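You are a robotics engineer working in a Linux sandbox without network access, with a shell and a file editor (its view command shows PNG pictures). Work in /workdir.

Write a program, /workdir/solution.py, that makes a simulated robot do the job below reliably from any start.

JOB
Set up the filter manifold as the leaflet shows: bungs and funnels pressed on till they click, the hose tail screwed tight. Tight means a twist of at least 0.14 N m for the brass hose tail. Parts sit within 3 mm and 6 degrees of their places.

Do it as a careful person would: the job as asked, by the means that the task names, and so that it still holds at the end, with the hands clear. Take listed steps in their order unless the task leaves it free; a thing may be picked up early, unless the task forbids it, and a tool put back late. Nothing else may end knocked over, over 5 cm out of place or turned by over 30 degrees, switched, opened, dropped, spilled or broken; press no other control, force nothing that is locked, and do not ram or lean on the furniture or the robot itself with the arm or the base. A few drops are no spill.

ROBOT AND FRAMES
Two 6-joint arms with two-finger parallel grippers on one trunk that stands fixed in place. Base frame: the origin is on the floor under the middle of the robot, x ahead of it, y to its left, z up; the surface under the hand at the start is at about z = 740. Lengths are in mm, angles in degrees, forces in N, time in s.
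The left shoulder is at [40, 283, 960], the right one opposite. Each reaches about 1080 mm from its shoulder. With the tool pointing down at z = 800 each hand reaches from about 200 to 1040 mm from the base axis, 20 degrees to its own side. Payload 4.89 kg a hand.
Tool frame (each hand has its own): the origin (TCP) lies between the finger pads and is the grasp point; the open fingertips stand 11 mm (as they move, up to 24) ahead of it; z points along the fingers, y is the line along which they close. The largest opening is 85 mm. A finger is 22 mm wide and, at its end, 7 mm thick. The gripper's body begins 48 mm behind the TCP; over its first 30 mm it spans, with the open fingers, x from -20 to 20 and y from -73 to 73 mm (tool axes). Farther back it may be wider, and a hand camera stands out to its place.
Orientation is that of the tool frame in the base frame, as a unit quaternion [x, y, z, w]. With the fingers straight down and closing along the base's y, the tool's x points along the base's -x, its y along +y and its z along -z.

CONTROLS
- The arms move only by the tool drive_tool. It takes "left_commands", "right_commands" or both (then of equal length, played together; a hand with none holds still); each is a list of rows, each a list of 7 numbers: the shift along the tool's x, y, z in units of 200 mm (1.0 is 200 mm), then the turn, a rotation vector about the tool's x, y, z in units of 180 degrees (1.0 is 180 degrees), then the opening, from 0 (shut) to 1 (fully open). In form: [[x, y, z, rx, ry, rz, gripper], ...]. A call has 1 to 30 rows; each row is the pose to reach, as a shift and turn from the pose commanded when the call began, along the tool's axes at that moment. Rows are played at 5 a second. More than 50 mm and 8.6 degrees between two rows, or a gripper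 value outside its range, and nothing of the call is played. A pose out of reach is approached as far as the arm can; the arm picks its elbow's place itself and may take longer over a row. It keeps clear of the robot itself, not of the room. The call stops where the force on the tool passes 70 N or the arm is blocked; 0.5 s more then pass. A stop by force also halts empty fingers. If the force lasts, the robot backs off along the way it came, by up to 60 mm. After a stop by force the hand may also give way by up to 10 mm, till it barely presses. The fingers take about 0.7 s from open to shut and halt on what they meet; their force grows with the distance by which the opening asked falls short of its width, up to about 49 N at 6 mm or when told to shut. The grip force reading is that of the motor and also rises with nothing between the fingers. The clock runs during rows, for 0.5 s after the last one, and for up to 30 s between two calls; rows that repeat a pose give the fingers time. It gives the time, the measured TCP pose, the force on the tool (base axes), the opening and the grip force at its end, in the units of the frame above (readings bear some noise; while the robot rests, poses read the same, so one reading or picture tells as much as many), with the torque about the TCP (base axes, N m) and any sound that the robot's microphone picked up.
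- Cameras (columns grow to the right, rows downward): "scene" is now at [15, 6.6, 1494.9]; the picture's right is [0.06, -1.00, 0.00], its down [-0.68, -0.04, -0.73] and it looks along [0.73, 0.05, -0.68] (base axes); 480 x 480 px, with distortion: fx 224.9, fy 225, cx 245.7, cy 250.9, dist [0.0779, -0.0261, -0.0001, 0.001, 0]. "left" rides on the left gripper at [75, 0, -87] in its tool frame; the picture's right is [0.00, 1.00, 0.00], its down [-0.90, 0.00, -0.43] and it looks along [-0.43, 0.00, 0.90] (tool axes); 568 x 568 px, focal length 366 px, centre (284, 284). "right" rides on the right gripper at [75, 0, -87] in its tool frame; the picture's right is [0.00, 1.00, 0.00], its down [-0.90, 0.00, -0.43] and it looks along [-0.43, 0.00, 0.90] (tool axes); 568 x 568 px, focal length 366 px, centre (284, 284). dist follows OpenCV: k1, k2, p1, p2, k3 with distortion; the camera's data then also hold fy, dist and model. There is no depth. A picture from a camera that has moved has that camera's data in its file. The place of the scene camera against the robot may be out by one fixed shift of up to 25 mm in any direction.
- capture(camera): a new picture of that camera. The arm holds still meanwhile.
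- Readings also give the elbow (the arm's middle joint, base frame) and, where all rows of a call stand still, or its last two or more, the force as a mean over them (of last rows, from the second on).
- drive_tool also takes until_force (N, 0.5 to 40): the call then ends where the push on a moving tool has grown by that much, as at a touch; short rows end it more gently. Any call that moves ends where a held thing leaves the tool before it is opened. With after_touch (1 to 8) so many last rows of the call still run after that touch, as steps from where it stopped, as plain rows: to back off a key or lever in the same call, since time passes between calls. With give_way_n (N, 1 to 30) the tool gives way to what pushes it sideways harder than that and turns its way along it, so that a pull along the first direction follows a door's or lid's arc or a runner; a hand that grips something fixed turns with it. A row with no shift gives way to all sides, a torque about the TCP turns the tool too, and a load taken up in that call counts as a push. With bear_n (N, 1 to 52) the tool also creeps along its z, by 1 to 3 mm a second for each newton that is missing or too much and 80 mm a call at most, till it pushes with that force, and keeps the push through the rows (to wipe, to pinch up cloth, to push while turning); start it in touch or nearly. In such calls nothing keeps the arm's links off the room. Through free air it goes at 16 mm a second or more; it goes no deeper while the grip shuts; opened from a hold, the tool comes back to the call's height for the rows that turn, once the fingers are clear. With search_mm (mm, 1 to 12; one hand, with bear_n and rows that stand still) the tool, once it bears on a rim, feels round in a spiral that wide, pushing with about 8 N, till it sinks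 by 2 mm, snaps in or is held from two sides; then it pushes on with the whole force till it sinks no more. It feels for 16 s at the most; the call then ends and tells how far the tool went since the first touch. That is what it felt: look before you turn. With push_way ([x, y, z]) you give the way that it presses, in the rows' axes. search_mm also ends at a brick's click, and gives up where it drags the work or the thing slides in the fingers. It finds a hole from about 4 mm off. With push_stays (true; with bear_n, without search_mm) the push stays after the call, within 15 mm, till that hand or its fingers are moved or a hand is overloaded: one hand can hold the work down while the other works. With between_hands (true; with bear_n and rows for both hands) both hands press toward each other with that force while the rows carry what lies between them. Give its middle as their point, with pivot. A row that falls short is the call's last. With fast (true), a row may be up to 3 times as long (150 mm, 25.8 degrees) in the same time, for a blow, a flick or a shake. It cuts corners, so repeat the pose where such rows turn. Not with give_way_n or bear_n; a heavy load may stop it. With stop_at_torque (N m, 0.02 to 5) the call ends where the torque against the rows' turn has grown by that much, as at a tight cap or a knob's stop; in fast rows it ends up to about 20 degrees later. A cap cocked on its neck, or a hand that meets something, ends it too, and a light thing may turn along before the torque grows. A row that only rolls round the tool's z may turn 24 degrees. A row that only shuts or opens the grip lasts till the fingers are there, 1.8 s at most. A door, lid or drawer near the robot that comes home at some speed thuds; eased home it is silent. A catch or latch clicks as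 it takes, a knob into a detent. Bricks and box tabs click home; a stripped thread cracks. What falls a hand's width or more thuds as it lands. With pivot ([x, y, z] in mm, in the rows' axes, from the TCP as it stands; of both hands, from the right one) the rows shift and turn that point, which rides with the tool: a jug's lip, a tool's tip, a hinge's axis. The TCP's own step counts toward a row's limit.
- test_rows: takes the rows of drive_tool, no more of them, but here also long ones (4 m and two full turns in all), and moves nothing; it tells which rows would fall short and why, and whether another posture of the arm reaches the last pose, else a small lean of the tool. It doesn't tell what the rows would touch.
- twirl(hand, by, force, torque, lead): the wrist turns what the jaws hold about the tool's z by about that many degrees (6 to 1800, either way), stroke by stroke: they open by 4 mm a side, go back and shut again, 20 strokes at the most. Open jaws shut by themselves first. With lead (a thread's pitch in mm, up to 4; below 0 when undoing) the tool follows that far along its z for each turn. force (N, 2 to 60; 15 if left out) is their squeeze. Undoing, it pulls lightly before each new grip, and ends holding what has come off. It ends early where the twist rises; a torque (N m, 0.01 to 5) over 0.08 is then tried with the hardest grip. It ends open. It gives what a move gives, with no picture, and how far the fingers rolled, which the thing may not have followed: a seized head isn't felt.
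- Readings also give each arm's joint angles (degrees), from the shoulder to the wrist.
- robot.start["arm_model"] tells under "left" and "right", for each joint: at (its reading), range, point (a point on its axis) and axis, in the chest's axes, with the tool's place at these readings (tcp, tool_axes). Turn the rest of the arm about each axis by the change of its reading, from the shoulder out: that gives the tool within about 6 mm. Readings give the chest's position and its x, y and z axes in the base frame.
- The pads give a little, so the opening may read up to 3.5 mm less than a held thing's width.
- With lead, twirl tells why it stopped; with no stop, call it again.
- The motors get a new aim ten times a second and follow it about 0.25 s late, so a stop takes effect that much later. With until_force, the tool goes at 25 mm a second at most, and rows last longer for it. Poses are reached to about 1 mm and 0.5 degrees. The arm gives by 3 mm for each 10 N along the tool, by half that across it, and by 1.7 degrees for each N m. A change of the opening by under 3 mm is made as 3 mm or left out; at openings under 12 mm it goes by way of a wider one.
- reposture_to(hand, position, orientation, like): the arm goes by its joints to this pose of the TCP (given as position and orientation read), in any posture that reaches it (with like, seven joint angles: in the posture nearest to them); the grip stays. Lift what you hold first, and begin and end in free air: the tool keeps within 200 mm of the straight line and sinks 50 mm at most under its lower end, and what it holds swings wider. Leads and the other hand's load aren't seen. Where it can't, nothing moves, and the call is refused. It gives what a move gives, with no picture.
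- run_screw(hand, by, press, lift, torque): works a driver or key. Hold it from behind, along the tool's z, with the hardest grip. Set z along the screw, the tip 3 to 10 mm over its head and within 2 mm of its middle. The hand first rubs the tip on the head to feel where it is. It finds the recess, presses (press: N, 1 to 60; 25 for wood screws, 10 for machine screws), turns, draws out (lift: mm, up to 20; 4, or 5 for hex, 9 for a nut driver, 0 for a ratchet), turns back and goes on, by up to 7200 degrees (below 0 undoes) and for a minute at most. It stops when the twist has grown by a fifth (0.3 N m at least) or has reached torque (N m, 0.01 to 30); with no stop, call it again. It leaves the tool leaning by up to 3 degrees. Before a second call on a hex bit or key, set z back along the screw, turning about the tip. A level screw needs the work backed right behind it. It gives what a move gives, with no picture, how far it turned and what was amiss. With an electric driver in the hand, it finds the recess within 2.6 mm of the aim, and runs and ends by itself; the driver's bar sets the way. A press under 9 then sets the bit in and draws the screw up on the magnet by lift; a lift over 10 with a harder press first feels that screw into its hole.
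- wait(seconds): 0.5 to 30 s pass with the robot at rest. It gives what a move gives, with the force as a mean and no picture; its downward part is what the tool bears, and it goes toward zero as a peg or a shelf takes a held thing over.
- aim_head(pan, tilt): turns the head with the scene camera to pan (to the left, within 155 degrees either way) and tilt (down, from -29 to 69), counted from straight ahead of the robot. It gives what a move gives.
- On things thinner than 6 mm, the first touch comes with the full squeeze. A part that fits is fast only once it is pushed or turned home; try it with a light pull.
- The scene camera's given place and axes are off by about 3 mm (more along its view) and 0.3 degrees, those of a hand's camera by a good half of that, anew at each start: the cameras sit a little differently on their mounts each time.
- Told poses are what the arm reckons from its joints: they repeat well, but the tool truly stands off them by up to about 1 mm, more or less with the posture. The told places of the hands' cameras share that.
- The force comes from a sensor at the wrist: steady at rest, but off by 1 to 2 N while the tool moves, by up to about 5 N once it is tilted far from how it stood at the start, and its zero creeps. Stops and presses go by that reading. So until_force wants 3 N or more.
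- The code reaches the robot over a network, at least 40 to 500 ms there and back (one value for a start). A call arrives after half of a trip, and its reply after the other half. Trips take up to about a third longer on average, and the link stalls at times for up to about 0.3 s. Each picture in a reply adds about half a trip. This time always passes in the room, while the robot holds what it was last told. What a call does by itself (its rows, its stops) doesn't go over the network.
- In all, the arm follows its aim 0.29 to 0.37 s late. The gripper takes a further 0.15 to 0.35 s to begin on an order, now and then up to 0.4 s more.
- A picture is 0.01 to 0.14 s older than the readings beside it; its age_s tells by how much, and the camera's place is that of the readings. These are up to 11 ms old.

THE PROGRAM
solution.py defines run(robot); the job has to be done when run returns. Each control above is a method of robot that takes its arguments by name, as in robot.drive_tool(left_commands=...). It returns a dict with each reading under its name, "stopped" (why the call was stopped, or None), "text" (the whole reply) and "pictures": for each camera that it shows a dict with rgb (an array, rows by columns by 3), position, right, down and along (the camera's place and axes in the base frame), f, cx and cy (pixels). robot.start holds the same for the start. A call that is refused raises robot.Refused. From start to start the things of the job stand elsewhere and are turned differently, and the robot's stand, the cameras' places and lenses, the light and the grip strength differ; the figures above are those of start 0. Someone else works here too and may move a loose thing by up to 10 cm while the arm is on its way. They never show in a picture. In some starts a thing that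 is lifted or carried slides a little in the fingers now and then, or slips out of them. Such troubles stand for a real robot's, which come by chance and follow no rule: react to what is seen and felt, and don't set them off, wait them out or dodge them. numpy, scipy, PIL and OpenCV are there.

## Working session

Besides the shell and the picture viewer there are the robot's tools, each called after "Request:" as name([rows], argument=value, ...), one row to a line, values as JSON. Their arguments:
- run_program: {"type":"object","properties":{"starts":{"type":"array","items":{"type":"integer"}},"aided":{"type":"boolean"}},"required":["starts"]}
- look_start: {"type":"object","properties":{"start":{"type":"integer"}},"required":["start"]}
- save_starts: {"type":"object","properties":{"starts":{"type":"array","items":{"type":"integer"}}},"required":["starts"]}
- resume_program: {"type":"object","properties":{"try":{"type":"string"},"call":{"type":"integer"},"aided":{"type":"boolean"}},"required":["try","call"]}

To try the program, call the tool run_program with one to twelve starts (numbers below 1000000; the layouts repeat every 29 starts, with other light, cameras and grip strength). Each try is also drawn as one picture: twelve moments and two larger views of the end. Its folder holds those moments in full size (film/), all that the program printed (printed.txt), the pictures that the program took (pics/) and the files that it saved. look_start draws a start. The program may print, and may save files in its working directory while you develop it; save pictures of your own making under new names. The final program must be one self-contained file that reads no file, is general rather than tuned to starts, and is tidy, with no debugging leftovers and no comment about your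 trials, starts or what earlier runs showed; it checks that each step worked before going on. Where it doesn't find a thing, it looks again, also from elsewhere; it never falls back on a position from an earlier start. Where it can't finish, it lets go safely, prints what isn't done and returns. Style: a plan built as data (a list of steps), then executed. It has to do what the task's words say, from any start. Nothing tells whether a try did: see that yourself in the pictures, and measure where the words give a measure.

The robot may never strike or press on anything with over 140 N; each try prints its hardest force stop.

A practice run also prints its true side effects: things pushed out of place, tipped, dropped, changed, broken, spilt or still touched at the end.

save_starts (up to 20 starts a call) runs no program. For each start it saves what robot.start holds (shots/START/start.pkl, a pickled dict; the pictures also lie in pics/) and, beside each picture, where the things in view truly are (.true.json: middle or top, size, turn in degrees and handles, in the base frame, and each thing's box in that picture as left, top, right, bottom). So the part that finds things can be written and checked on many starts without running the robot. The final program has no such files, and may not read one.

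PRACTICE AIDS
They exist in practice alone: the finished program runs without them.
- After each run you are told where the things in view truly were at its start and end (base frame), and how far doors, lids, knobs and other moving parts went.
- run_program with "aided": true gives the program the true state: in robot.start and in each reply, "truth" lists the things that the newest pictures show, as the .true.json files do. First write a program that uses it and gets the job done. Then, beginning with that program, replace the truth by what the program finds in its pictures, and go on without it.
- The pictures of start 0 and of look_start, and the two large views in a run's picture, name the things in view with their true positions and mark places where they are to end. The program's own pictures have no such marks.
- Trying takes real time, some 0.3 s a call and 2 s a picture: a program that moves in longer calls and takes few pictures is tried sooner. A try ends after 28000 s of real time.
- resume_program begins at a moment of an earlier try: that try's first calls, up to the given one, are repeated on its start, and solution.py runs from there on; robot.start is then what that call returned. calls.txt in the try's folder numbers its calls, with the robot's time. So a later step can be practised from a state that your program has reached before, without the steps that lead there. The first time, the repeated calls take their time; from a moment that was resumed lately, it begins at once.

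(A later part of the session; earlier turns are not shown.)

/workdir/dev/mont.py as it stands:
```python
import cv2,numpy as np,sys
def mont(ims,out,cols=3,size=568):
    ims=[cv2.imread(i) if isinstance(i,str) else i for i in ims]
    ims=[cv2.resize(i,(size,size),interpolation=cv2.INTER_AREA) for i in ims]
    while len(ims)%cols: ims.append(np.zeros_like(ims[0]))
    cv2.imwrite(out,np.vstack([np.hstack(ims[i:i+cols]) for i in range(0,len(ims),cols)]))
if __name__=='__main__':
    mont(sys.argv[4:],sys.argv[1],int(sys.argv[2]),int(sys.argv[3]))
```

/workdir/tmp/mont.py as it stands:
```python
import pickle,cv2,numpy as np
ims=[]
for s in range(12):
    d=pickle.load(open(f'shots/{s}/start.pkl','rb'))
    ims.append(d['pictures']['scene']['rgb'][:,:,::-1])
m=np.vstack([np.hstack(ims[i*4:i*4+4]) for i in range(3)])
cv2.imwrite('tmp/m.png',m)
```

```bash
cd /workdir && cat src/c_vision.py src/d_finding.py
```

```text
# ---------------------------------------------------------------- pictures

class Picture:
    """A hand camera's picture with its geometry; mount corrects the camera's told place."""

    def __init__(self, data, pose, opening, mount):
        self.told_origin = np.asarray(data["position"], float)
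        self.told_axes = np.stack([data[name] for name in ("right", "down", "along")], 1)
        self.remount(mount)
        self.focal, self.centre = data["f"], np.array([data["cx"], data["cy"]]) - 0.5
        self.rgb = np.ascontiguousarray(data["rgb"])
        if "dist" in data:
            lens = np.array([[data["f"], 0, self.centre[0]], [0, data["fy"], self.centre[1]], [0, 0, 1]])
            plain = lens.copy()
            plain[1, 1] = data["f"]
            self.rgb = cv2.undistort(self.rgb, lens, np.asarray(data["dist"], float), None, plain)
        self.size = np.array(self.rgb.shape[1::-1])
        self.smooth = cv2.GaussianBlur(self.rgb.astype(np.float32), (0, 0), 0.7)
        self.pose = pose.copy()
        self.hand = [body.from_tool(pose) for body in hand_bodies(opening)]
        self.clear = ~self.cover(self.hand, 3)

    def remount(self, mount):
        self.origin = self.told_origin + self.told_axes @ mount[:3]
        self.axes = self.told_axes @ turn(mount[3:])

    def project(self, points):
        q = (points - self.origin) @ self.axes
        return self.centre + self.focal * q[..., :2] / np.maximum(q[..., 2:], 8.0)

    def at_height(self, pixel, height):
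        ray = self.axes @ np.append((np.asarray(pixel) - self.centre) / self.focal, 1.0)
        return self.origin + ray * (height - self.origin[2]) / min(ray[2], -0.05)

    def scale(self, point):
        """Pixels to the millimetre at a point."""
        return self.focal / max((point - self.origin) @ self.axes[:, 2], 8.0)

    def frames(self, pixels, border=2):
        return np.all((pixels > border) & (pixels < self.size - 1 - border), -1)

    def shows(self, points):
        """Which points lie in the picture and clear of the fingers."""
        pixels = self.project(points)
        column, row = np.moveaxis(np.clip(pixels.round(), 0, self.size - 1).astype(int), -1, 0)
        return self.frames(pixels) & self.clear[row, column]

    def cover(self, bodies, grow=0, corner=(0, 0), zoom=1.0, size=None):
        """The mask of the pixels that the bodies cover, in the picture or in a zoomed window of it."""
        mask = np.zeros(self.size[::-1] if size is None else (size, size), np.uint8)
        for body in bodies:
            for piece in body.shape.hulls():
                points = np.clip((self.project(body.to_world(piece)) - corner) * zoom, -2e4, 2e4)
                cv2.fillConvexPoly(mask, cv2.convexHull((points * 16).astype(np.int32)), 1, shift=4)
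        return grown(mask, grow) if grow else mask > 0

    @cached_property
    def colours(self):
        """A mask for each colour of part, with the glare that washes it out filled in."""
        plain = self.smooth[self.clear & (np.ptp(self.smooth, axis=2) < 0.3 * self.smooth.max(2))]
        cast = plain.mean(0) / plain.mean() if len(plain) else np.ones(3)
        balanced = np.where(self.smooth.min(2, keepdims=True) > 235, self.smooth, self.smooth / cast)
        hue, saturation, value = cv2.split(cv2.cvtColor(balanced.astype(np.float32) / 255, cv2.COLOR_RGB2HSV))
        near = self.scale(self.at_height(self.centre * [1, 0.6], TABLE + 25))
        masks = {"white": (saturation < 0.25) & (value > 0.45) & self.clear}
        for colour, middle, spread in (("red", 2, 17), ("amber", 43, 23), ("blue", 218, 24)):
            tinted = (np.abs(wrap(hue - middle)) < spread) & self.clear
            strong = tinted & (saturation > 0.42) & (value > 0.12)
            mask = strong | tinted & (saturation > 0.13) & (value > 0.75) & grown(strong, 14 * near + 1)
            masks[colour] = mask | ~grown(~grown(mask, 6 * near + 1), 6 * near + 1) & (value > 0.85) & self.clear
        return masks


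def sample(image, pixels):
    return cv2.remap(image, pixels.astype(np.float32), None, cv2.INTER_LINEAR, borderMode=cv2.BORDER_REPLICATE)


def grown(mask, by):
    return cv2.distanceTransform((mask == 0).astype(np.uint8), cv2.DIST_L2, 5) <= by + 0.3


# ---------------------------------------------------------------- fitting shapes to edges

@dataclass
class Fit:
    change: np.ndarray        # shift and rotation vector about the pivot
    pivot: np.ndarray
    support: float            # share of the visible outline that lies on edges
    count: int                # visible outline points
    weight: np.ndarray        # what the picture tells about the change (inverse covariance)

    def applied(self, body):
        return body.moved(self.change[:3], turn(self.change[3:]), self.pivot)


def freedoms(shifts=(), turns=()):
    """Columns: the ways a fit may move a body, each as long as its expected error."""
    return np.array([np.append(v, np.zeros(3)) for v in shifts] + [np.append(np.zeros(3), v) for v in turns]).T


def on_table(spread, swing=0.0):
    return freedoms(spread * np.eye(3)[:2], [swing * UP] if swing else [])


def visible_edges(picture, bodies, others):
    """Points on the bodies' edges that the picture shows, with their pixels and normals there."""
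    points, tangents = [], []
    for body in bodies:
        spacing = max(4.0 / picture.scale(body.middle), 1.3)
        for q, way in body.shape.edges(body.to_own(picture.origin), spacing):
            points.append(body.to_world(q))
            tangents.append(way @ body.axes.T)
    points, tangents = np.vstack(points), np.vstack(tangents)
    keep = np.flatnonzero(picture.frames(picture.project(points), 4))
    for body in [*bodies, *others, *picture.hand]:
        keep = keep[~body.hides(points[keep], picture.origin)]
    points, pixels = points[keep], picture.project(points[keep])
    along = unit(picture.project(points + 0.1 * tangents[keep]) - pixels)
    return points, pixels, along[:, ::-1] * [1, -1]


def edge_peaks(picture, pixels, normals, reach):
    """Offsets along the normals at which the picture has edges, and how sure each is (0 to 1)."""
    offsets = np.arange(-reach - 2.0, reach + 2.1, 0.5)
    spots = pixels[:, None] + offsets[:, None] * normals[:, None]
    left, middle, right = (sample(picture.smooth, spots + side * normals[:, None, ::-1] * [1, -1]) for side in (-1, 0, 1))
    level, slant, offsets = (left + 2 * middle + right) / 8, (right - left)[:, 2:-2] / 2, offsets[2:-2]
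    strength = np.linalg.norm(level[:, 4:] - level[:, :-4], axis=-1) - 0.7 * np.linalg.norm(slant, axis=-1)
    strength = np.maximum(strength, 0).astype(np.float32)
    strongest = cv2.dilate(strength, np.ones((1, 13), np.uint8))[:, 1:-1]
    before, here, after = strength[:, :-2], strength[:, 1:-1], strength[:, 2:]
    peak = (here > before) & (here >= after) & (here > 0.35 * strongest)
    places = offsets[1:-1] + 0.25 * (after - before) / np.maximum(2 * here - before - after, 1e-3) * peak
    sure = peak * here ** 2 / (here ** 2 + 5.0 ** 2)
    best = np.argsort(-sure, 1)[:, :7]
    return np.take_along_axis(places, best, 1), np.take_along_axis(sure, best, 1)


def fit(picture, bodies, free, others=(), search=4.0, pivot=None):
    """Moves the bodies together, within their freedoms, until their edges lie on the picture's."""
    pivot = bodies[0].middle if pivot is None else pivot
    result = Fit(np.zeros(6), pivot, 0.0, 0, np.zeros((6, 6)))
    amounts = np.zeros(free.shape[1])
    wide = float(np.clip(search * picture.scale(pivot), 3.0, 24.0))
    for reach, widths in ((wide, (2.0, 1.5, 1.5)), (5.0, (2.0, 1.5, 1.2, 1.0)), (3.0, (1.0, 0.8, 0.7, 0.7))):
        points, pixels, normals = visible_edges(picture, [result.applied(b) for b in bodies], others)
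        if len(points) < 12:
            return Fit(np.zeros(6), pivot, 0.0, len(points), np.zeros((6, 6)))
        places, sure = edge_peaks(picture, pixels, normals, round(reach))
        push = np.stack([np.sum((picture.project(points + 0.1 * way) - pixels) * normals, 1) / 0.1
                         for way in np.eye(3)], 1)
        effect = np.c_[push, np.radians(np.cross(points - pivot - result.change[:3], push))]
        rates = effect @ free
        step = coarse_step(rates, places, sure, reach) if reach == wide else np.zeros(len(amounts))
        for width in widths:
            misses = places - (rates @ step)[:, None]
            belief = sure * np.exp(-0.5 * (misses / width) ** 2)
            total = belief.sum(1)
            trust = total / (total + 0.15) / (3 * width) ** 2
            wanted = (belief * places).sum(1) / np.maximum(total, 1e-9)
            step = np.linalg.solve(rates.T * trust @ rates + np.eye(len(step)), rates.T * trust @ wanted - amounts)
        amounts = amounts + step
        result = Fit(free @ amounts, pivot, float(belief.max(1).mean()), len(points), effect.T * trust @ effect)
    return result


def coarse_step(rates, places, sure, reach):
    """The best step of a grid over the first two freedoms, which are shifts."""
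    ticks = np.arange(-reach, reach + 0.1, 1.5)
    grid = np.stack(np.meshgrid(ticks, ticks), -1).reshape(-1, 2)
    grid = grid[np.linalg.norm(grid, axis=1) < reach + 0.1] / np.maximum(np.abs(rates[:, :2]).max(0), 1e-6)
    offsets = np.arange(-2 * reach, 2 * reach + 0.6, 0.5)
    worth = (sure[..., None] * np.exp(-0.5 * ((places[..., None] - offsets) / 1.3) ** 2)).max(1)
    cells = np.clip(np.rint(2 * (rates[:, :2] @ grid.T + 2 * reach)).astype(int), 0, len(offsets) - 1)
    scores = np.take_along_axis(worth, cells, 1).mean(0) - 0.01 * np.sum(grid ** 2, 1)
    return np.append(grid[np.argmax(scores)], np.zeros(rates.shape[1] - 2))


# ---------------------------------------------------------------- finding things

def rest_freedoms(body, spread):
    """How a part at rest can be out of its believed place: along the table, and turned if that shows."""
    return on_table(spread, 8.0 if abs(body.axis[2]) < 0.99 or body.shape.nut else 0.0)


def rest_guesses(kind, place, floor):
    """The ways in which a part of this kind may rest at a place, the upright one first."""
    for elevation in kind.rests if floor == TABLE else kind.rests[:1]:
        if abs(elevation) < 90:
            azimuths = np.arange(0.0, 360.0, 15.0)
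        else:
            azimuths = np.arange(0.0, 60.0, 15.0) if kind.shape.nut else [0.0]
        for azimuth in azimuths:
            yield resting(kind.shape, place, elevation, azimuth, floor)


def match_outline(picture, patch, seen, kind, floor):
    """The rest of this kind whose silhouette best covers a patch of colour, and the overlap (0 to 1)."""
    rows, columns = np.nonzero(patch)
    middle = np.array([columns.mean(), rows.mean()])
    place = picture.at_height(middle, floor + kind.shape.length / 2)
    radius = kind.shape.bound[0] * picture.scale(place)
    if not 0.25 * radius ** 2 < len(rows) < 12 * radius ** 2 or not in_work_area(place):
        return None, 0.0
    zoom, size = min(1.0, 20 / radius), 64
    half = int(max(np.ptp(columns), np.ptp(rows)) * zoom / 2) + size // 2
    warp = np.c_[np.eye(2) * zoom, half - middle * zoom]
    patch, seen = (cv2.warpAffine(m.astype(np.float32), warp, (2 * half, 2 * half)) for m in (patch, seen))
    best = None, 0.0
    for body in rest_guesses(kind, place, floor):
        corner = picture.project(body.middle) - size / 2 / zoom
        inside = picture.cover([body], 0, corner, zoom, size)
        rim = grown(inside, 4) & ~inside
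        covered, showing, spilt = (cv2.matchTemplate(a, b.astype(np.float32), cv2.TM_CCORR)
                                   for a, b in ((patch, inside), (seen, inside), (patch, rim)))
        overlap = covered / (np.maximum(showing, 0.85 * inside.sum()) + 1.5 * spilt + 1)
        overlap -= 0.03 * (body.axis[2] < 0.99 and kind not in (FUNNEL, TAIL))
        row, column = np.unravel_index(np.argmax(overlap), overlap.shape)
        if overlap[row, column] > best[1]:
            pixel = middle + (np.array([column, row]) + size / 2 - half) / zoom
            best = body.moved(picture.at_height(pixel, body.middle[2]) - body.middle), float(overlap[row, column])
        if best[1] > 0.86 and body.axis[2] > 0.99 and kind in (BUNG, BASE, LID, DISC):
            break
    return best


def refine(picture, kind, body, others, spread):
    """Fits a resting part to the picture; a funnel is tried either way round, a nut at several turns."""
    guesses = [body]
    if kind is TAIL and body.axis[2] > 0.9:
        guesses += [body.moved(0.0, turn(angle * UP), body.middle) for angle in (-20, 20)]
    if kind is FUNNEL:
        elevation = np.degrees(np.arcsin(np.clip(body.axis[2], -1, 1)))
        flipped = (elevation, bearing(-body.axis)) if abs(elevation) < 45 else (-elevation, 0.0)
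        guesses.append(resting(kind.shape, body.middle, *flipped))
    fits = [(fit(picture, [guess], rest_freedoms(guess, spread), others, spread), guess) for guess in guesses]
    found, guess = max(fits, key=lambda pair: pair[0].support)
    return found.applied(guess), found


def outlines(mask):
    return cv2.findContours(mask.astype(np.uint8), cv2.RETR_LIST, cv2.CHAIN_APPROX_SIMPLE)[0]


def white_outlines(picture, seen):
    """Oval patches of a disc's or lid's size that are lighter than their surroundings at some level."""
    light, ovals = picture.smooth.min(2) * seen, []
    for level in np.arange(80, 254, 7):
        for outline in outlines(cv2.morphologyEx((light > level).astype(np.uint8), cv2.MORPH_CLOSE, np.ones((3, 3)))):
            area = -cv2.contourArea(outline, True)
            if area > 250 and len(outline) > 8:
                centre, diameters, _ = cv2.fitEllipse(outline)
                longest = max(diameters) / picture.scale(picture.at_height(centre, TABLE + 25))
                fill = area / cv2.contourArea(cv2.convexHull(outline))
                if 34 < longest < 75 and min(diameters) > 0.45 * max(diameters) and fill > 0.87:
                    ovals.append((fill, np.array(centre), min(diameters), outline))
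    kept = []
    for _, centre, diameter, outline in sorted(ovals, key=lambda oval: -oval[0]):
        if all(np.linalg.norm(centre - other) > diameter / 2 for other, _ in kept):
            kept.append((centre, outline))
    return [outline for _, outline in kept]


def spot(picture, known, rack):
    """The loose parts in a picture; known bodies are in the way and are not reported."""
    sightings = []
    seen = picture.clear & ~picture.cover(known, 2)
    for colour in ("amber", "red", "blue", "white"):
        for outline in white_outlines(picture, seen) if colour == "white" else outlines(picture.colours[colour] & seen):
            patch = cv2.drawContours(np.zeros(seen.shape, np.uint8), [outline], 0, 1, -1) > 0
            place = picture.at_height(outline.mean((0, 1)), TABLE + RACK_SEAT)
            racked = rack is not None and rack.shape.distance(rack.to_own(place)) < 12
            while cv2.contourArea(outline, True) < 0 and (patch & seen).sum() > 120:
                candidates = []
                for kind in (kind for kind in KINDS if kind.colour == colour):
                    floor = TABLE + RACK_SEAT * (racked and kind is DISC)
                    body, overlap = match_outline(picture, patch & seen, seen, kind, floor)
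                    if overlap > 0.55:
                        body, found = refine(picture, kind, body, known, 4.0)
                        candidates.append(Part(kind, body, (overlap + found.support) / 2, picture.scale(body.middle)))
                best = max(candidates, key=lambda sighting: sighting.score, default=None)
                if best is None or best.score < 0.55:
                    break
                sightings.append(best)
                seen &= ~picture.cover([best.body], 3)
    return sightings


WORK_AREA = np.array([[400.0, -560.0], [1260.0, 780.0]])


def in_work_area(place):
    return np.all((place[:2] > WORK_AREA[0]) & (place[:2] < WORK_AREA[1]))


def plan_grid(height, step):
    """Places on a level plane over the work area; rows run along x and columns along y."""
    x, y = (np.arange(low, high, step) for low, high in WORK_AREA.T)
    return np.stack(np.broadcast_arrays(x[:, None], y, height), -1)


def plan_view(picture, places):
    return sample(picture.smooth, picture.project(places)).mean(2), picture.shows(places)


def find_manifold(pictures):
    """The manifold's frame, from three cup rims in a row; None if it is not in the pictures."""
    step = 1.5
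    places = plan_grid(TABLE + CUP_RIM, step)
    offset = np.moveaxis(np.mgrid[-14:15, -14:15] * step, 0, -1)
    ring = sum(np.exp(-0.5 * (np.linalg.norm(offset, axis=-1) - r) ** 2) for _, r in CUP.outline[-1:] + CUP.rings)
    kernel = ring / ring.sum() * np.exp(2j * np.radians(bearing(offset)))
    rims = np.zeros(places.shape[:2], np.float32)
    for picture in pictures:
        grey, shown = plan_view(picture, places)
        slope = cv2.Sobel(grey, -1, 0, 1) + 1j * cv2.Sobel(grey, -1, 1, 0)
        lines = shown * slope ** 2 / (np.abs(slope) ** 2 + 40.0 ** 2)
        rims = np.maximum(rims, sum(cv2.filter2D(part(lines), -1, part(kernel)) for part in (np.real, np.imag)))
    rims = cv2.GaussianBlur(cv2.dilate(rims.astype(np.float32), np.ones((5, 5), np.uint8)), (0, 0), 1.0)
    rows = []
    for yaw in np.arange(0.0, 180.0, 1.5):
        dx, dy = np.rint(heading(yaw)[:2] * CUP_PLACES[2] / step).astype(int)
        three = np.stack([np.roll(rims, (k * dx, k * dy), (0, 1)) for k in (-1, 0, 1)])
        three = three.sum(0) + three.min(0)
        rows.append((three.max(), yaw, places[np.unravel_index(np.argmax(three), three.shape)]))
    best, tried = (0.35, None), []
    for _, yaw, place in sorted(rows, key=lambda row: -row[0]):
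        if len(tried) < 3 and all(np.linalg.norm(place - other) > 15 for other in tried):
            tried.append(place)
            for end in (0.0, 180.0):
                frame = Body(None, place - CUP_RIM * UP, turn((yaw + end) * UP))
                cups = frame.to_world(np.array([[u, 0, CUP_RIM] for u in (-152, *CUP_PLACES, STUD_PLACE)]))
                picture = max(pictures, key=lambda p: p.shows(cups).sum() - np.linalg.norm(p.origin - place) / 1e3)
                found = fit(picture, manifold_bodies(frame), on_table(5.0, 2.0), search=7.0, pivot=frame.origin)
                best = max(best, (found.support, found.applied(frame)), key=lambda pair: pair[0])
    return best[1]


def calibrate(pictures, frame):
    """The camera's shift and turn on its mount, and the manifold's frame, from views of the manifold."""
    mount = np.zeros(6)
    slack = np.diag(np.array([0.4, 0.4, 0.4, 0.06, 0.06, 0.06]) ** 2)
    expected = np.array([2.0, 2.0, 2.0, 0.2, 0.2, 0.2, 10.0, 10.0, 3.0])
    for _ in range(2):
        pivot = frame.origin + 50 * UP
        normal, right = np.diag(expected ** -2), -np.append(mount, np.zeros(3)) / expected ** 2
        for picture in pictures:
            picture.remount(mount)
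            found = fit(picture, manifold_bodies(frame), freedoms(4 * np.eye(3), 2 * np.eye(3)), search=7, pivot=pivot)
            if found.support > 0.35:
                effect = np.zeros((6, 9))
                effect[:3, :3] = effect[3:, 3:6] = -picture.axes
                effect[:3, 3:6] = -np.radians(np.cross(picture.axes.T, pivot - picture.origin)).T
                effect[[0, 1, 5], [6, 7, 8]] = 1.0
                weight = np.linalg.solve(np.eye(6) + found.weight @ slack, found.weight)
                normal, right = normal + effect.T @ weight @ effect, right + effect.T @ weight @ found.change
        step = np.linalg.solve(normal, right)
        mount, frame = mount + step[:6], frame.moved(np.append(step[6:8], 0.0), turn(step[8] * UP), pivot)
    return mount, frame


def light_map(pictures, height, step=4.0):
    """Places on a level plane, and how far (0 to 1) all pictures agree that they are lighter than the table."""
    places = plan_grid(height, step)
    light = np.full(places.shape[:2], np.nan, np.float32)
    for picture in pictures:
        grey, shown = plan_view(picture, places)
        if shown.sum() > 1000:
            table = np.percentile(grey[shown], 25) + 1.0
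            light = np.fmin(light, np.where(shown, np.clip((grey / table - 1.3) / 0.5, 0, 1), np.nan))
    return places, np.nan_to_num(light, nan=0.5).astype(np.float32)


def find_light_patch(pictures, shape, height, yaws, open_back=False):
    """The box whose footprint best matches a light patch on the dark table, or None."""
    places, light = light_map(pictures, TABLE + height)
    offsets = np.stack(np.meshgrid(*[np.arange(-70, 71) * 4.0] * 2, [0.0], indexing="ij"), -1)[:, :, 0]
    best = 0.4, None
    for yaw in yaws:
        own = offsets @ turn(yaw * UP)
        outside = (np.abs(own[..., :2]) - np.array(shape.size[:2]) / 2).max(-1)
        near = (np.abs(outside) < 24) & ((own[..., 0] < 0) | (not open_back))
        inner, outer = near & (outside < 0), near & (outside >= 0)
        kernel = (inner / inner.sum() - outer / outer.sum()).astype(np.float32)
        match = cv2.filter2D(light - 0.5, -1, kernel, borderType=cv2.BORDER_CONSTANT)
        if match.max() > best[0]:
            place = places[np.unravel_index(np.argmax(match), match.shape)]
            best = match.max(), Body(shape, place - height * UP, turn(yaw * UP))
    return best[1]
```

```bash
cd /workdir && cat src/e_bench.py src/f_planning.py; cat dev/trace.py
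```

```text
# ---------------------------------------------------------------- what is on the table

def showing(picture, kind, body, others):
    """The share of a part that the picture would show, and how much of that has the part's colour."""
    points = body.to_world(np.vstack(body.shape.hulls())[::3] * [0.8, 0.8, 0.9] + 0.05 * body.shape.length * UP)
    shown = picture.shows(points)
    for other in others:
        if shown.any():
            shown &= ~other.hides(points, picture.origin)
    columns, rows = picture.project(points[shown]).round().astype(int).T
    return shown.mean(), picture.colours[kind.colour][rows, columns].sum() / max(shown.sum(), 1)


class Bench:
    """What the robot believes to be on the table."""

    def __init__(self):
        self.frame = self.rack = None
        self.fixtures = []
        self.loose = []
        self.fitted = []
        self.ground = None

    def seat(self, kind, place):
        return Body(kind.shape, self.frame.to_world(np.array([place, 0.0, kind.seat])), self.frame.axes)

    def assembly(self):
        if self.frame is None:
            return []
        return manifold_bodies(self.frame) + [self.seat(kind, place) for kind, place in self.fitted]

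    def obstacles(self, but=None):
        return self.assembly() + self.fixtures + [part.body for part in self.loose if part is not but]

    def parts(self, kind):
        """The loose parts of a kind that are still needed, in their order along the manifold."""
        needed = sum((kind, place) not in self.fitted for place in kind.places)
        likely = sorted((part for part in self.loose if part.kind is kind), key=lambda part: -part.score)
        return sorted(likely[:needed], key=lambda part: self.frame.to_own(part.body.middle)[0])

    def missing(self):
        return [kind for kind in KINDS
                if len(self.parts(kind)) + sum(done is kind for done, _ in self.fitted) < len(kind.places)]

    def find_fixtures(self, pictures):
        self.rack = find_light_patch(pictures, RACK, RACK.size[2], np.arange(-90, 90, 3.0))
        leaflet = find_light_patch(pictures, LEAFLET_FOOTPRINT, 0.0, np.arange(-30, 31, 2.5), open_back=True)
        self.fixtures = [self.rack] if self.rack else []
        if leaflet:
            foot = leaflet.to_world(np.array([-LEAFLET_FOOTPRINT.size[0] / 2, 0.0, 0.0]))
            self.fixtures.append(Body(LEAFLET_FACE, foot, leaflet.axes @ turn([0, LEAFLET_LEAN, 0])))

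    def confirm(self, picture, part, held=()):
        """Fits a loose part to the picture; tells whether it is there."""
        others = [*self.obstacles(part), *held]
        body, found = refine(picture, part.kind, part.body, others, 5.0)
        there = found.support > 0.3 and showing(picture, part.kind, body, others)[1] > 0.7
        if there:
            part.body, part.detail = body, picture.scale(body.middle)
        return there

    def absorb(self, picture, held=()):
        """Brings the list of loose parts in line with a picture."""
        for part in list(self.loose):
            if (picture.scale(part.body.middle) > 0.8 * min(part.detail, 1.5)
                    and showing(picture, part.kind, part.body, [*self.obstacles(part), *held])[0] > 0.7
                    and not self.confirm(picture, part, held)):
                self.loose.remove(part)
        solid = [*self.assembly(), *held]
        for new in spot(picture, solid + [part.body for part in self.loose], self.rack):
            if new.score > 0.6 and showing(picture, new.kind, new.body, solid)[0] > 0.8:
                rivals = [part for part in self.loose if np.linalg.norm(part.body.middle - new.body.middle) < 30]
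                if all(new.score > rival.score for rival in rivals):
                    self.loose = [part for part in self.loose if part not in rivals] + [new]

    def track_manifold(self, picture, held=()):
        """Fits the manifold, with what is on it, to the picture; tells whether it is there."""
        others = [*held, *(part.body for part in self.loose)]
        found = fit(picture, self.assembly(), on_table(3.0, 0.7), others, 6.0, self.frame.origin + CUP_RIM * UP)
        if found.support > 0.33:
            self.frame = found.applied(self.frame)
        return found.support > 0.33

    def find_seat(self, picture, kind, place, held):
        """Where a part has to go, judged by the pieces that will carry it."""
        seat, assembly = self.seat(kind, place), self.assembly()
        under = [body for body in assembly if np.linalg.norm(body.middle - seat.origin) < 34]
        found = fit(picture, under, on_table(1.0), [*held, *(body for body in assembly if body not in under)], 2.5)
        return found.applied(seat)

    def seated(self, picture, kind, place):
        """Whether the picture shows the part on its seat."""
        seat = self.seat(kind, place)
        others = [body for body in self.assembly() if np.linalg.norm(body.middle - seat.middle) > 1]
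        found = fit(picture, [seat], freedoms(np.diag([1.0, 1.0, 2.0]), 3 * np.eye(3)[:2]), others, 4.0)
        return (found.support > 0.3 and showing(picture, kind, found.applied(seat), others)[1] > 0.7
                and np.linalg.norm(found.change[:3]) < 3 and np.linalg.norm(found.change[3:]) < 5)

    def mark_ground(self):
        """Notes the part of the table that is known to be bare between the things on it."""
        places = [part.body.middle[:2] for kind in KINDS for part in self.parts(kind)] + [self.frame.origin[:2]]
        self.ground = cv2.convexHull(np.array(places, np.float32))

    def free_places(self, part, goal, count):
        """Places with room to set the part down, the handiest first."""
        places = plan_grid(TABLE + 25, 25.0).reshape(-1, 3)
        places = places[[cv2.pointPolygonTest(self.ground, place[:2].tolist(), True) > 10 for place in places]]
        room = np.min([body.shape.distance(body.to_own(places)) for body in self.obstacles(part)], 0)
        detour = sum(np.linalg.norm(places - end.middle, axis=1) for end in (part.body, goal))
        chosen = []
        for i in np.argsort(detour + 0.5 * places[:, 0] - 6 * np.minimum(room, 90)):
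            if room[i] > part.kind.shape.bound[0] + 18 and all(np.linalg.norm(places[i] - p) > 70 for p in chosen):
                chosen.append(places[i])
        return chosen[:count]


# ---------------------------------------------------------------- planning motions

FAR = 40.0
HOVER, LIFT, PLAY = 70.0, 45.0, 22.0


def gaps(hand, poses, balls, obstacles):
    """For each pose, how far the hand and the arm stay from the table and from the obstacles."""
    arm = posture(hand, poses)
    knuckle, link, out = arm["knuckle"], arm["wrist"] - arm["knuckle"], arm["outward"]
    forearm = knuckle + WRIST_OFFSET * out
    joints = [knuckle + share * link for share in (-0.2, 0.4)] + [knuckle + way * out for way in (70, 150)]
    joints += [forearm + share * (arm["elbow"] - forearm) for share in (0.15, 0.3, 0.45, 0.6)]
    centres = np.concatenate([poses[:, None, :3] + balls[:, :3] @ arm["axes"].swapaxes(1, 2), np.stack(joints, 1)], 1)
    radii = np.broadcast_to(np.append(balls[:, 3], [50.0] * len(joints)), centres.shape[:2])
    low, high = (centres - radii[..., None]).min(1), (centres + radii[..., None]).max(1)
    gap = np.full(len(poses), FAR)
    for body in obstacles:
        corners = body.to_world(np.vstack(body.shape.hulls()))
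        near = np.all((low < corners.max(0) + FAR) & (high > corners.min(0) - FAR), 1)
        if near.any():
            gap[near] = np.minimum(gap[near], (body.shape.distance(body.to_own(centres[near])) - radii[near]).min(1))
    return low[:, 2] - TABLE, gap


def between(hand, start, goal, step, swing):
    """Poses on the straight way to the goal, turning the way that the wrist allows."""
    ends = np.array([start, goal])
    arm = posture(hand, ends)
    natural = arm["swing"] + arm["roll"]
    ends[:, 3] = natural + wrap(ends[:, 3] - natural)
    way = ends[1] - ends[0]
    count = int(np.ceil(max(np.linalg.norm(way[:3]) / step, np.linalg.norm(way[3:]) / swing, 1)))
    return ends[0] + way * np.linspace(0, 1, count + 1)[1:, None]


def route(hand, start, goal, balls, obstacles):
    """The corners of a short way to the goal that keeps clear of the obstacles and within reach."""
    def raised(pose, level):
        inward = unit((shoulder(hand) - pose[:3]) * [1, 1, 0])
        poses = shifted(pose, max(level - pose[2], 0.0) * UP + np.arange(0.0, 300.0, 10.0)[:, None] * inward)
        return poses[np.argmax(posture(hand, poses)["spare"] > 8)]

    def cost(corners):
        poses = np.vstack([start, *(between(hand, a, b, 15.0, 6.0) for a, b in zip([start, *corners], corners))])
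        spare = posture(hand, poses)["spare"]
        if spare.min() < min(spare[0], spare[-1], 1.0) - 1:
            return np.inf
        floor, gap = gaps(hand, poses, balls, obstacles)
        if gap.min() < min(gap[0], gap[-1], 10.0) - 2 or floor.min() < min(floor[0], floor[-1], 15.0) - 2:
            return np.inf
        tight = np.clip(1 - np.minimum(gap, floor - 50) / 32, 0, 1.5)
        return len(poses) + 25 * np.sum(tight ** 2) + 3 * len(corners)

    levels = TABLE + np.array([110, 150, 200, 250, 300, 360])
    ways = [[goal]] + [[raised(start, level), raised(goal, level)] + [goal] for level in levels]
    round_about = [[raised(start, level), np.array([x, y * SIDE[hand], level, 0, 0, 0]), raised(goal, level), goal]
                   for level in levels[1:] for x, y in ((520, 300), (600, 50), (700, 450))]
    for choice in (ways, round_about):
        costs = [cost(corners) for corners in choice]
        if min(costs) < np.inf:
            return choice[np.argmin(costs)]
    raise Trouble("there is no clear way for the arm")


def view_pose(hand, target, distance, yaw, obstacles):
    """A pose from which the hand's camera looks down on the target, past the fingers."""
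    angles = np.array(np.meshgrid(np.arange(-180, 180, 15.0), np.arange(-30, 41, 5.0), np.arange(-30, 31, 7.5)))
    poses = np.c_[np.zeros((angles[0].size, 3)), angles.reshape(3, -1).T]
    axes = tool_axes(poses)
    ray = axes @ turn([0, -14, 0]) @ UP
    poses[:, :3] = target - distance * ray - axes @ CAMERA_PLACE
    costs = angle_between(ray, -UP) + 0.6 * np.abs(wrap(poses[:, 3] - yaw)) + 1e3 * (posture(hand, poses)["spare"] < 8)
    best = np.argsort(costs)[:300]
    floor, gap = gaps(hand, poses[best], hand_balls(OPEN), obstacles)
    usable = best[(np.minimum(floor, gap) > 25) & (costs[best] < 1e3)]
    if not len(usable):
        raise Trouble("the camera cannot get a view of that place")
    return poses[usable[0]]


def holding(load, body):
    """The tool pose at which a load (a body in the tool frame) stands as the given body does."""
    axes = body.axes @ load.axes.T
    return pose_of(body.origin - axes @ load.origin, axes)


def aligned(pose, load, target):
    """The pose nearest to the given one that brings the load onto the target, however it is spun about its axis."""
    now = load.from_tool(pose)
    tilt = turn(unit(np.cross(now.axis, target.axis)) * angle_between(now.axis, target.axis))
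    return holding(load, Body(load.shape, target.origin, tilt @ now.axes))


# ---------------------------------------------------------------- planning grasps

def grasp_poses(hold, body):
    """Tool poses for each angle of the hold (rows) and each spin about the part's axis (columns)."""
    angles = np.array(hold.angles, float)[:, None]
    spins = np.arange(30.0, 360.0, 60.0) if hold.height < body.shape.nut else np.arange(0.0, 360.0, 10.0)
    axes = body.axes @ turn(spins[:, None] * UP) @ turn((angles + 180) * [0, 1, 0])[:, None]
    slant = np.radians(angles)
    bite = np.minimum(hold.bite, (hold.height - hold.floor - 11 * np.abs(np.sin(slant))) / np.abs(np.cos(slant)))
    return pose_of(body.to_world(hold.height * UP) - (fingertip(hold.width) - bite)[..., None] * axes[..., 2], axes)


def best_grasps(hand, hold, body, obstacles=None):
    """For each angle of the hold, the cost and the pose of its best grasp; without obstacles, only reach counts."""
    poses = grasp_poses(hold, body)
    costs = np.where(lean_of(poses) < 53, (lean_of(poses) / 40) ** 2 + 1 / (1 + hold.bite), np.inf)
    able = costs < np.inf
    if able.any():
        tried = poses[able]
        arm = posture(hand, np.stack([tried, backed(tried, HOVER), shifted(tried, LIFT * UP)]))
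        spare = arm["spare"].min(0)
        costs[able] += np.where(spare > 4, np.clip(1 - spare / 40, 0, 1) ** 2 + 0.5 * (arm["roll"][0] / 180) ** 2, np.inf)
    able = costs < np.inf
    if able.any() and obstacles is not None:
        tried = poses[able]
        checks = [(tried, hold.width), (shifted(tried, LIFT * UP), hold.width)]
        checks += [(backed(tried, way), hold.width + PLAY) for way in (0, HOVER / 2, HOVER)]
        floor, gap = np.min([gaps(hand, at, hand_balls(opening), obstacles) for at, opening in checks], 0)
        costs[able] += np.where((floor > 1.8) & (gap > 3.5), 2 * np.clip(1 - gap / 20, 0, 1) ** 2, np.inf)
    return costs.min(1), poses[np.arange(len(poses)), costs.argmin(1)]


def apart_from(seat, obstacles):
    """The obstacles that do not stand right under a seat."""
    return [body for body in obstacles if np.hypot(*(body.middle - seat.origin)[:2]) > 20]


@dataclass
class Leg:
    """One carry: the tool's poses at its two ends, and how the part stands there."""
    hand: str
    hold: Hold
    pick: np.ndarray
    put: np.ndarray
    start: Body
    goal: Body
    final: bool


def next_leg(bench, part, seat, ready):
    """The first carry of the cheapest chain that brings the part to its seat, by way of the table if need be.

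    ready is the hand that is over the table already.
    """
    kind, obstacles, leg_cost = part.kind, bench.obstacles(part), 2.0
    choices = [(hand, hold) for hand in SIDE for hold in kind.holds]
    grips = [(hand, hold, angle) for hand, hold in choices for angle in hold.angles]

    def options(body, exact):
        near = apart_from(seat, obstacles) if body is seat else obstacles
        costs, poses = map(np.concatenate, zip(*(best_grasps(*choice, body, near if exact else None) for choice in choices)))
        if body is seat:
            costs += [(angle / 30) ** 2 if hold is kind.holds[0] else np.inf for _, hold, angle in grips]
        elif body is part.body:
            costs += [0.4 * (hand != ready) for hand, _, _ in grips]
        elif kind is BASE and body.axis[2] > 0.99:
            costs += 2.0
        return costs, poses

    def cheapest():
        while True:
            costs = np.array([table[0] for table in tables])
            totals, previous = dijkstra((costs[:, None] + costs).min(2) + leg_cost, indices=0, return_predecessors=True)
            chain = [1]
            while previous[chain[0]] >= 0:
                chain.insert(0, previous[chain[0]])
            if totals[1] == np.inf or checked.issuperset(chain):
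                return totals[1], chain
            index = min(set(chain) - checked)
            tables[index] = options(stations[index], True)
            checked.add(index)

    def staging(elevations, count):
        return [resting(kind.shape, place, elevation, azimuth) for place in bench.free_places(part, seat, count)
                for elevation in elevations for azimuth in (range(0, 360, 45) if abs(elevation) < 90 else [0])]

    stations, tables, checked = [part.body, seat], [], set()
    for legs, (elevations, count) in enumerate((((), 0), ([90], 24), ([e for e in kind.rests if 0 <= e < 45], 5)), 1):
        stations += staging(elevations, count) if elevations else []
        tables += [options(body, False) for body in stations[len(tables):]]
        total, chain = cheapest()
        if total < (legs + 1) * (leg_cost + 1):
            break
    if total == np.inf:
        raise Trouble(f"no grip brings the {kind.name} to its place")
    (pick_costs, picks), (put_costs, puts) = tables[0], tables[chain[1]]
    best = np.argmin(pick_costs + put_costs)
    return Leg(*grips[best][:2], picks[best], puts[best], part.body, stations[chain[1]], chain[1] == 1)


# ======== practice instrumentation (not part of the final program)
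import sys as _sys, pickle as _pickle, time as _time, traceback as _tb
np.set_printoptions(suppress=True,linewidth=200,precision=1)
_LOG=open('log.txt','w');_PICS=[];_S={'truth':[],'n':0,'t':0,'job':None}
def _log(*a): print('%4d %6.1f'%(_S['n'],_S['t']),*a,file=_LOG,flush=True)
def _who():
    f=_sys._getframe(2);n=[]
    while f and len(n)<9:
        if f.f_code.co_name not in('wrapper','play','follow','run','_run','<module>','<listcomp>') and 'self' in f.f_locals and isinstance(f.f_locals['self'],(Arm,Job)): n.append(f.f_code.co_name)
        f=f.f_back
    return '<'.join(n[:3])
class _Robot:
    def __init__(s,r): s.r=r;s.start=r.start;s.Refused=r.Refused
    def __getattr__(s,name):
        def call(**kw):
            r=getattr(s.r,name)(**kw);_S['n']+=1;_S['t']=r.get('time_s',_S['t'])
            if name=='capture':
                t=r.get('truth');_S['truth']=(t['things'] if isinstance(t,dict) else t) or [];_S['pic']=r['pictures'][kw['camera']]
            else:
                h=kw.get('hand') or ('left' if 'left_commands' in kw else 'right')
                p=pose_of(np.array(r[h+'_position']),Rotation.from_quat(r[h+'_orientation']).as_matrix())
                ex={k:v for k,v in r.items() if k not in('text','pictures','truth','stopped','time_s') and not k.startswith(('left','right','chest','head','stopped'))}
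                _log('  ',h[0],_who(),len(kw.get(h+'_commands',[])),{k:v for k,v in kw.items() if 'comm' not in k and k not in('hand','push_way')} or '',p,'F',r[h+'_wrist_force'],'o',r[h+'_opening'],'g',r[h+'_grasp_force'],str(r['stopped']).split(': ')[-1][:40] if r['stopped'] else '',ex or '')
            return r
        return call
_KN={'hose tail':'brass','bung':'bung','filter base':'base','support disc':'disc','funnel':'amber','lid':'lid'}
def _err(kind,body):
    c=[t for t in _S['truth'] if _KN[kind.name] in t['name']]
    if not c: return ''
    t=min(c,key=lambda t:np.linalg.norm(t['centre']-body.middle))
    return 'ERR %s tilt %.1f true %s'%(body.middle-t['centre'],angle_between(body.axis,UP),t['tilt'])
def _b(b): return None if b is None else (b.origin.copy(),b.axes.copy())
def _wrap(cls,name,after=None,before=None):
    f=getattr(cls,name)
    def wrapper(*a,**k):
        if before: before(*a,**k)
        r=f(*a,**k)
        if after: after(r,*a,**k)
        return r
    setattr(cls,name,wrapper)
def _kindof(body): return [k for k in KINDS if k.shape is body.shape][0]
def _pic(r,arm):
    B=_S['job'].bench
    _PICS.append(dict(n=_S['n'],who=_who(),hand=arm.hand,pose=arm.pose.copy(),opening=arm.opening,mount=arm.mount.copy(),truth=_S['truth'],data={k:v for k,v in _S['pic'].items() if k!='rgb'},
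        frame=_b(B.frame),fitted=[(KINDS.index(k),p) for k,p in B.fitted],loose=[(KINDS.index(p.kind),*_b(p.body)) for p in B.loose],fixtures=[(f.shape.size,*_b(f)) for f in B.fixtures],
        load=arm.load and (KINDS.index(_kindof(arm.load)),*_b(arm.load)),hold=arm.hold and arm.hold.height))
    _log('  ',arm.hand[0],'PICTURE',len(_PICS)-1,_who())
_wrap(Arm,'picture',_pic)
_fit0=fit
def fit(*a,**k):
    r=_fit0(*a,**k);_S['fit']=r;return r
def _f(): r=_S['fit'];return 'sup %.2f n %d ch %s'%(r.support,r.count,r.change)
_wrap(Bench,'confirm',lambda r,s,pic,part,*a:(_sys._getframe(2).f_code.co_name!='absorb' or not r) and _log('      confirm',part.kind.name,part.body.middle,r,_f(),_err(part.kind,part.body)))
def _man(r,s,*a,**k):
    t=[t for t in _S['truth'] if 'manif' in t['name']]
    _log('      manifold',r,_f(),*(('ERR',s.frame.to_world(np.array([17.3,0,0]))[:2]-t[0]['centre'][:2],'%.1f'%wrap(bearing(s.frame.axes[:,0])-t[0]['yaw'])) if t else()))
_wrap(Bench,'track_manifold',_man)
_wrap(Arm,'watch_load',lambda r,s,*a:_log('      load',_f(),_err(_kindof(s.load),s.held()[0])))
_wrap(Arm,'note_load',lambda r,s,*a:_log('      note',_f(),'at',s.load.to_world(s.hold.height*UP),_err(_kindof(s.load),s.held()[0])))
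_wrap(Bench,'find_seat',lambda r,s,*a:_log('      seat',_f()))
_wrap(Bench,'seated',lambda r,s,pic,k,p:_log('      seated',r,_f(),_err(k,s.seat(k,p))))
_wrap(Arm,'lower',lambda r,s,pose,*a:_log('      lowered: off',wrap(s.pose-pose)),lambda s,pose,*a:_log('      lower to',pose))
_wrap(Job,'install',None,lambda s,k,p:_log('=====',k.name,p))
_wrap(Job,'pick',None,lambda s,part,leg:_log('--- pick',part.kind.name,part.body.middle,part.body.axis,leg.hand,leg.hold.height,leg.pick,leg.put,leg.final))
_wrap(Job,'survey',lambda r,s:_log('survey',s.bench.frame.origin,[a.mount for a in s.arms.values()],[(p.kind.name,p.body.middle.round().tolist(),round(p.score,2)) for p in s.bench.loose]))
_wrap(Job,'__init__',lambda r,s,*a:_S.update(job=s))
_ti=Trouble.__init__
def _tinit(s,*a): Exception.__init__(s,*a);_log('!!!!!',type(s).__name__,*a);_S.setdefault('troubles',[]).append('%d:%s'%(_S['n'],a[0][:48]))
Trouble.__init__=_tinit
_run=run
def run(robot):
    t=_time.time()
    try: _run(_Robot(robot))
    except Exception: _log(_tb.format_exc());print(_tb.format_exc().strip().split('\n')[-1][:150])
    _pickle.dump(_PICS,open('pics.pkl','wb'))
    print('calls',_S['n'],'pics',len(_PICS),'real %.0f'%(_time.time()-t),'cpu %.0f'%_time.process_time(),_S.get('troubles',''))
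```

```bash
cd /workdir && cat dev/lib.py dev/show.py; ls runs/018_start39 | head -20
```

```text
import sys,pickle,glob,time,os
import numpy as np
np.set_printoptions(suppress=True,linewidth=200,precision=2)
SRC=''.join(open(f).read() for f in sorted(glob.glob('/workdir/src/*.py')))
exec(compile(SRC,'SRC','exec'))
sys.path.insert(0,'/workdir/dev')
from mont import mont
CAMAX=np.array([[0,1,0],[-.9035,0,-.4285],[-.4285,0,.9035]]).T
def topic(d,opening=85,read=None,hand=None):
    A=np.stack([d[k] for k in('right','down','along')],1)
    if read and hand+'_position' in read:
        pose=pose_of(np.array(read[hand+'_position']),Rotation.from_quat(read[hand+'_orientation']).as_matrix());opening=read[hand+'_opening']
    else:
        R=A@CAMAX.T;pose=pose_of(d['position']-R@CAMERA_PLACE,R)
    return Picture(d,pose,opening,np.zeros(6))
def load(run):
    V=pickle.load(open(run+'/views.pkl','rb'))
    for v in V: v['P']=topic(v['pic'],85,v['read'],v['hand'])
    return V
RUNS=sorted(glob.glob('/workdir/runs/01[34]_start*'))
def alltruth(V):
    T={}
    for v in V:
        for t in v['truth'] or []: T[(t['name'],tuple(np.round(np.array(t['centre'])/8)))]=t
    L=[]
    for t in T.values():
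        if not any(u['name']==t['name'] and np.linalg.norm(np.subtract(u['centre'],t['centre']))<5 for u in L): L.append(t)
    return L
KN={'brass':TAIL,'bung':BUNG,'base':BASE,'disc':DISC,'amber':FUNNEL,'lid':LID}
def tbody(t):
    k=[v for n,v in KN.items() if n in t['name']]
    if not k:
        R=turn(t['yaw']*UP);return None,Body(None,np.array([*t['centre'][:2],TABLE])-R[:,0]*17.3,R)
    k=k[0]
    if t['tilt']>45: return k,resting(k.shape,t['centre'],90-t['tilt'],t['yaw']+(180 if k is FUNNEL else -90))
    return k,Body(k.shape,np.array(t['centre'])-UP*k.shape.length/2)
def draw(P,bodies,others=(),z=1,col=(0,255,0),im=None):
    if im is None: im=cv2.resize(P.rgb[:,:,::-1],None,fx=z,fy=z,interpolation=cv2.INTER_CUBIC)
    if bodies:
        for p in visible_edges(P,bodies,others)[1]:
            x,y=((p+.5)*z-.5).round().astype(int);cv2.circle(im,(x,y),0 if z<3 else 1,col,-1)
    return im
def crop(P,im,body,z,half=None):
    c=(P.project(body.middle)+.5)*z;h=int(half or body.shape.bound[0]*P.scale(body.middle)*z*1.3)
    return cv2.getRectSubPix(im,(2*h,2*h),(float(c[0]),float(c[1])))
def loadcal(run):
    V=load(run);cal,o,a=pickle.load(open(run+'/cal.pkl','rb'))
    for v in V: v['P'].remount(cal[v['hand']])
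    return V,Body(None,o,a)
def tryload(run):
    run=run if run.startswith('/') else glob.glob('/workdir/runs/%s*'%run)[0]
    M=pickle.load(open(run+'/pics.pkl','rb'));F=[f for f in sorted(glob.glob(run+'/pics/*.png'),key=lambda f:int(os.path.basename(f).split('_')[0])) if not os.path.basename(f).startswith('000')]
    for m,f in zip(M,F[-len(M):]): m['file']=f
    return M
def pic(m):
    return Picture({**m['data'],'rgb':cv2.imread(m['file'])[:,:,::-1]},m['pose'],m['opening'],m['mount'])
def benchof(m):
    B=Bench();B.frame=m['frame'] and Body(None,*m['frame']);B.loose=[Part(KINDS[k],Body(KINDS[k].shape,o,a)) for k,o,a in m['loose']];B.fixtures=[Body(Box(s),o,a) for s,o,a in m['fixtures']]
    B.fitted=[(KINDS[k],p) for k,p in m['fitted']];B.rack=B.fixtures[0] if B.fixtures else None;return B
def heldof(m): return [Body(KINDS[m['load'][0]].shape,*m['load'][1:]).from_tool(m['pose'])] if m['load'] else []
from lib import *
M=tryload(sys.argv[1]);mode=sys.argv[2];ims=[]
for i in sys.argv[3:]:
    m=M[int(i)];P=pic(m);B=benchof(m);H=heldof(m);bodies=H+B.assembly()+[p.body for p in B.loose]
    if mode[0]=='f':
        im=draw(P,[],z=1)
        if 'o' in mode: im=draw(P,bodies,im=im)
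    else:
        b=min(H+[p.body for p in B.loose]+B.assembly()[8:],key=lambda b:np.linalg.norm(b.middle-m['pose'][:3]))
        im=crop(P,draw(P,[b] if 'o' in mode else [],z=4),b,4)
    im=cv2.resize(im,(520,520),interpolation=cv2.INTER_AREA);cv2.putText(im,i,(4,18),0,.6,(0,255,255),2);ims.append(im)
mont(ims,'/workdir/tmp/m.png',min(3,len(ims)),520)
calls.txt
film
film.png
log.txt
pics
pics.pkl
printed.txt
solution.py
```

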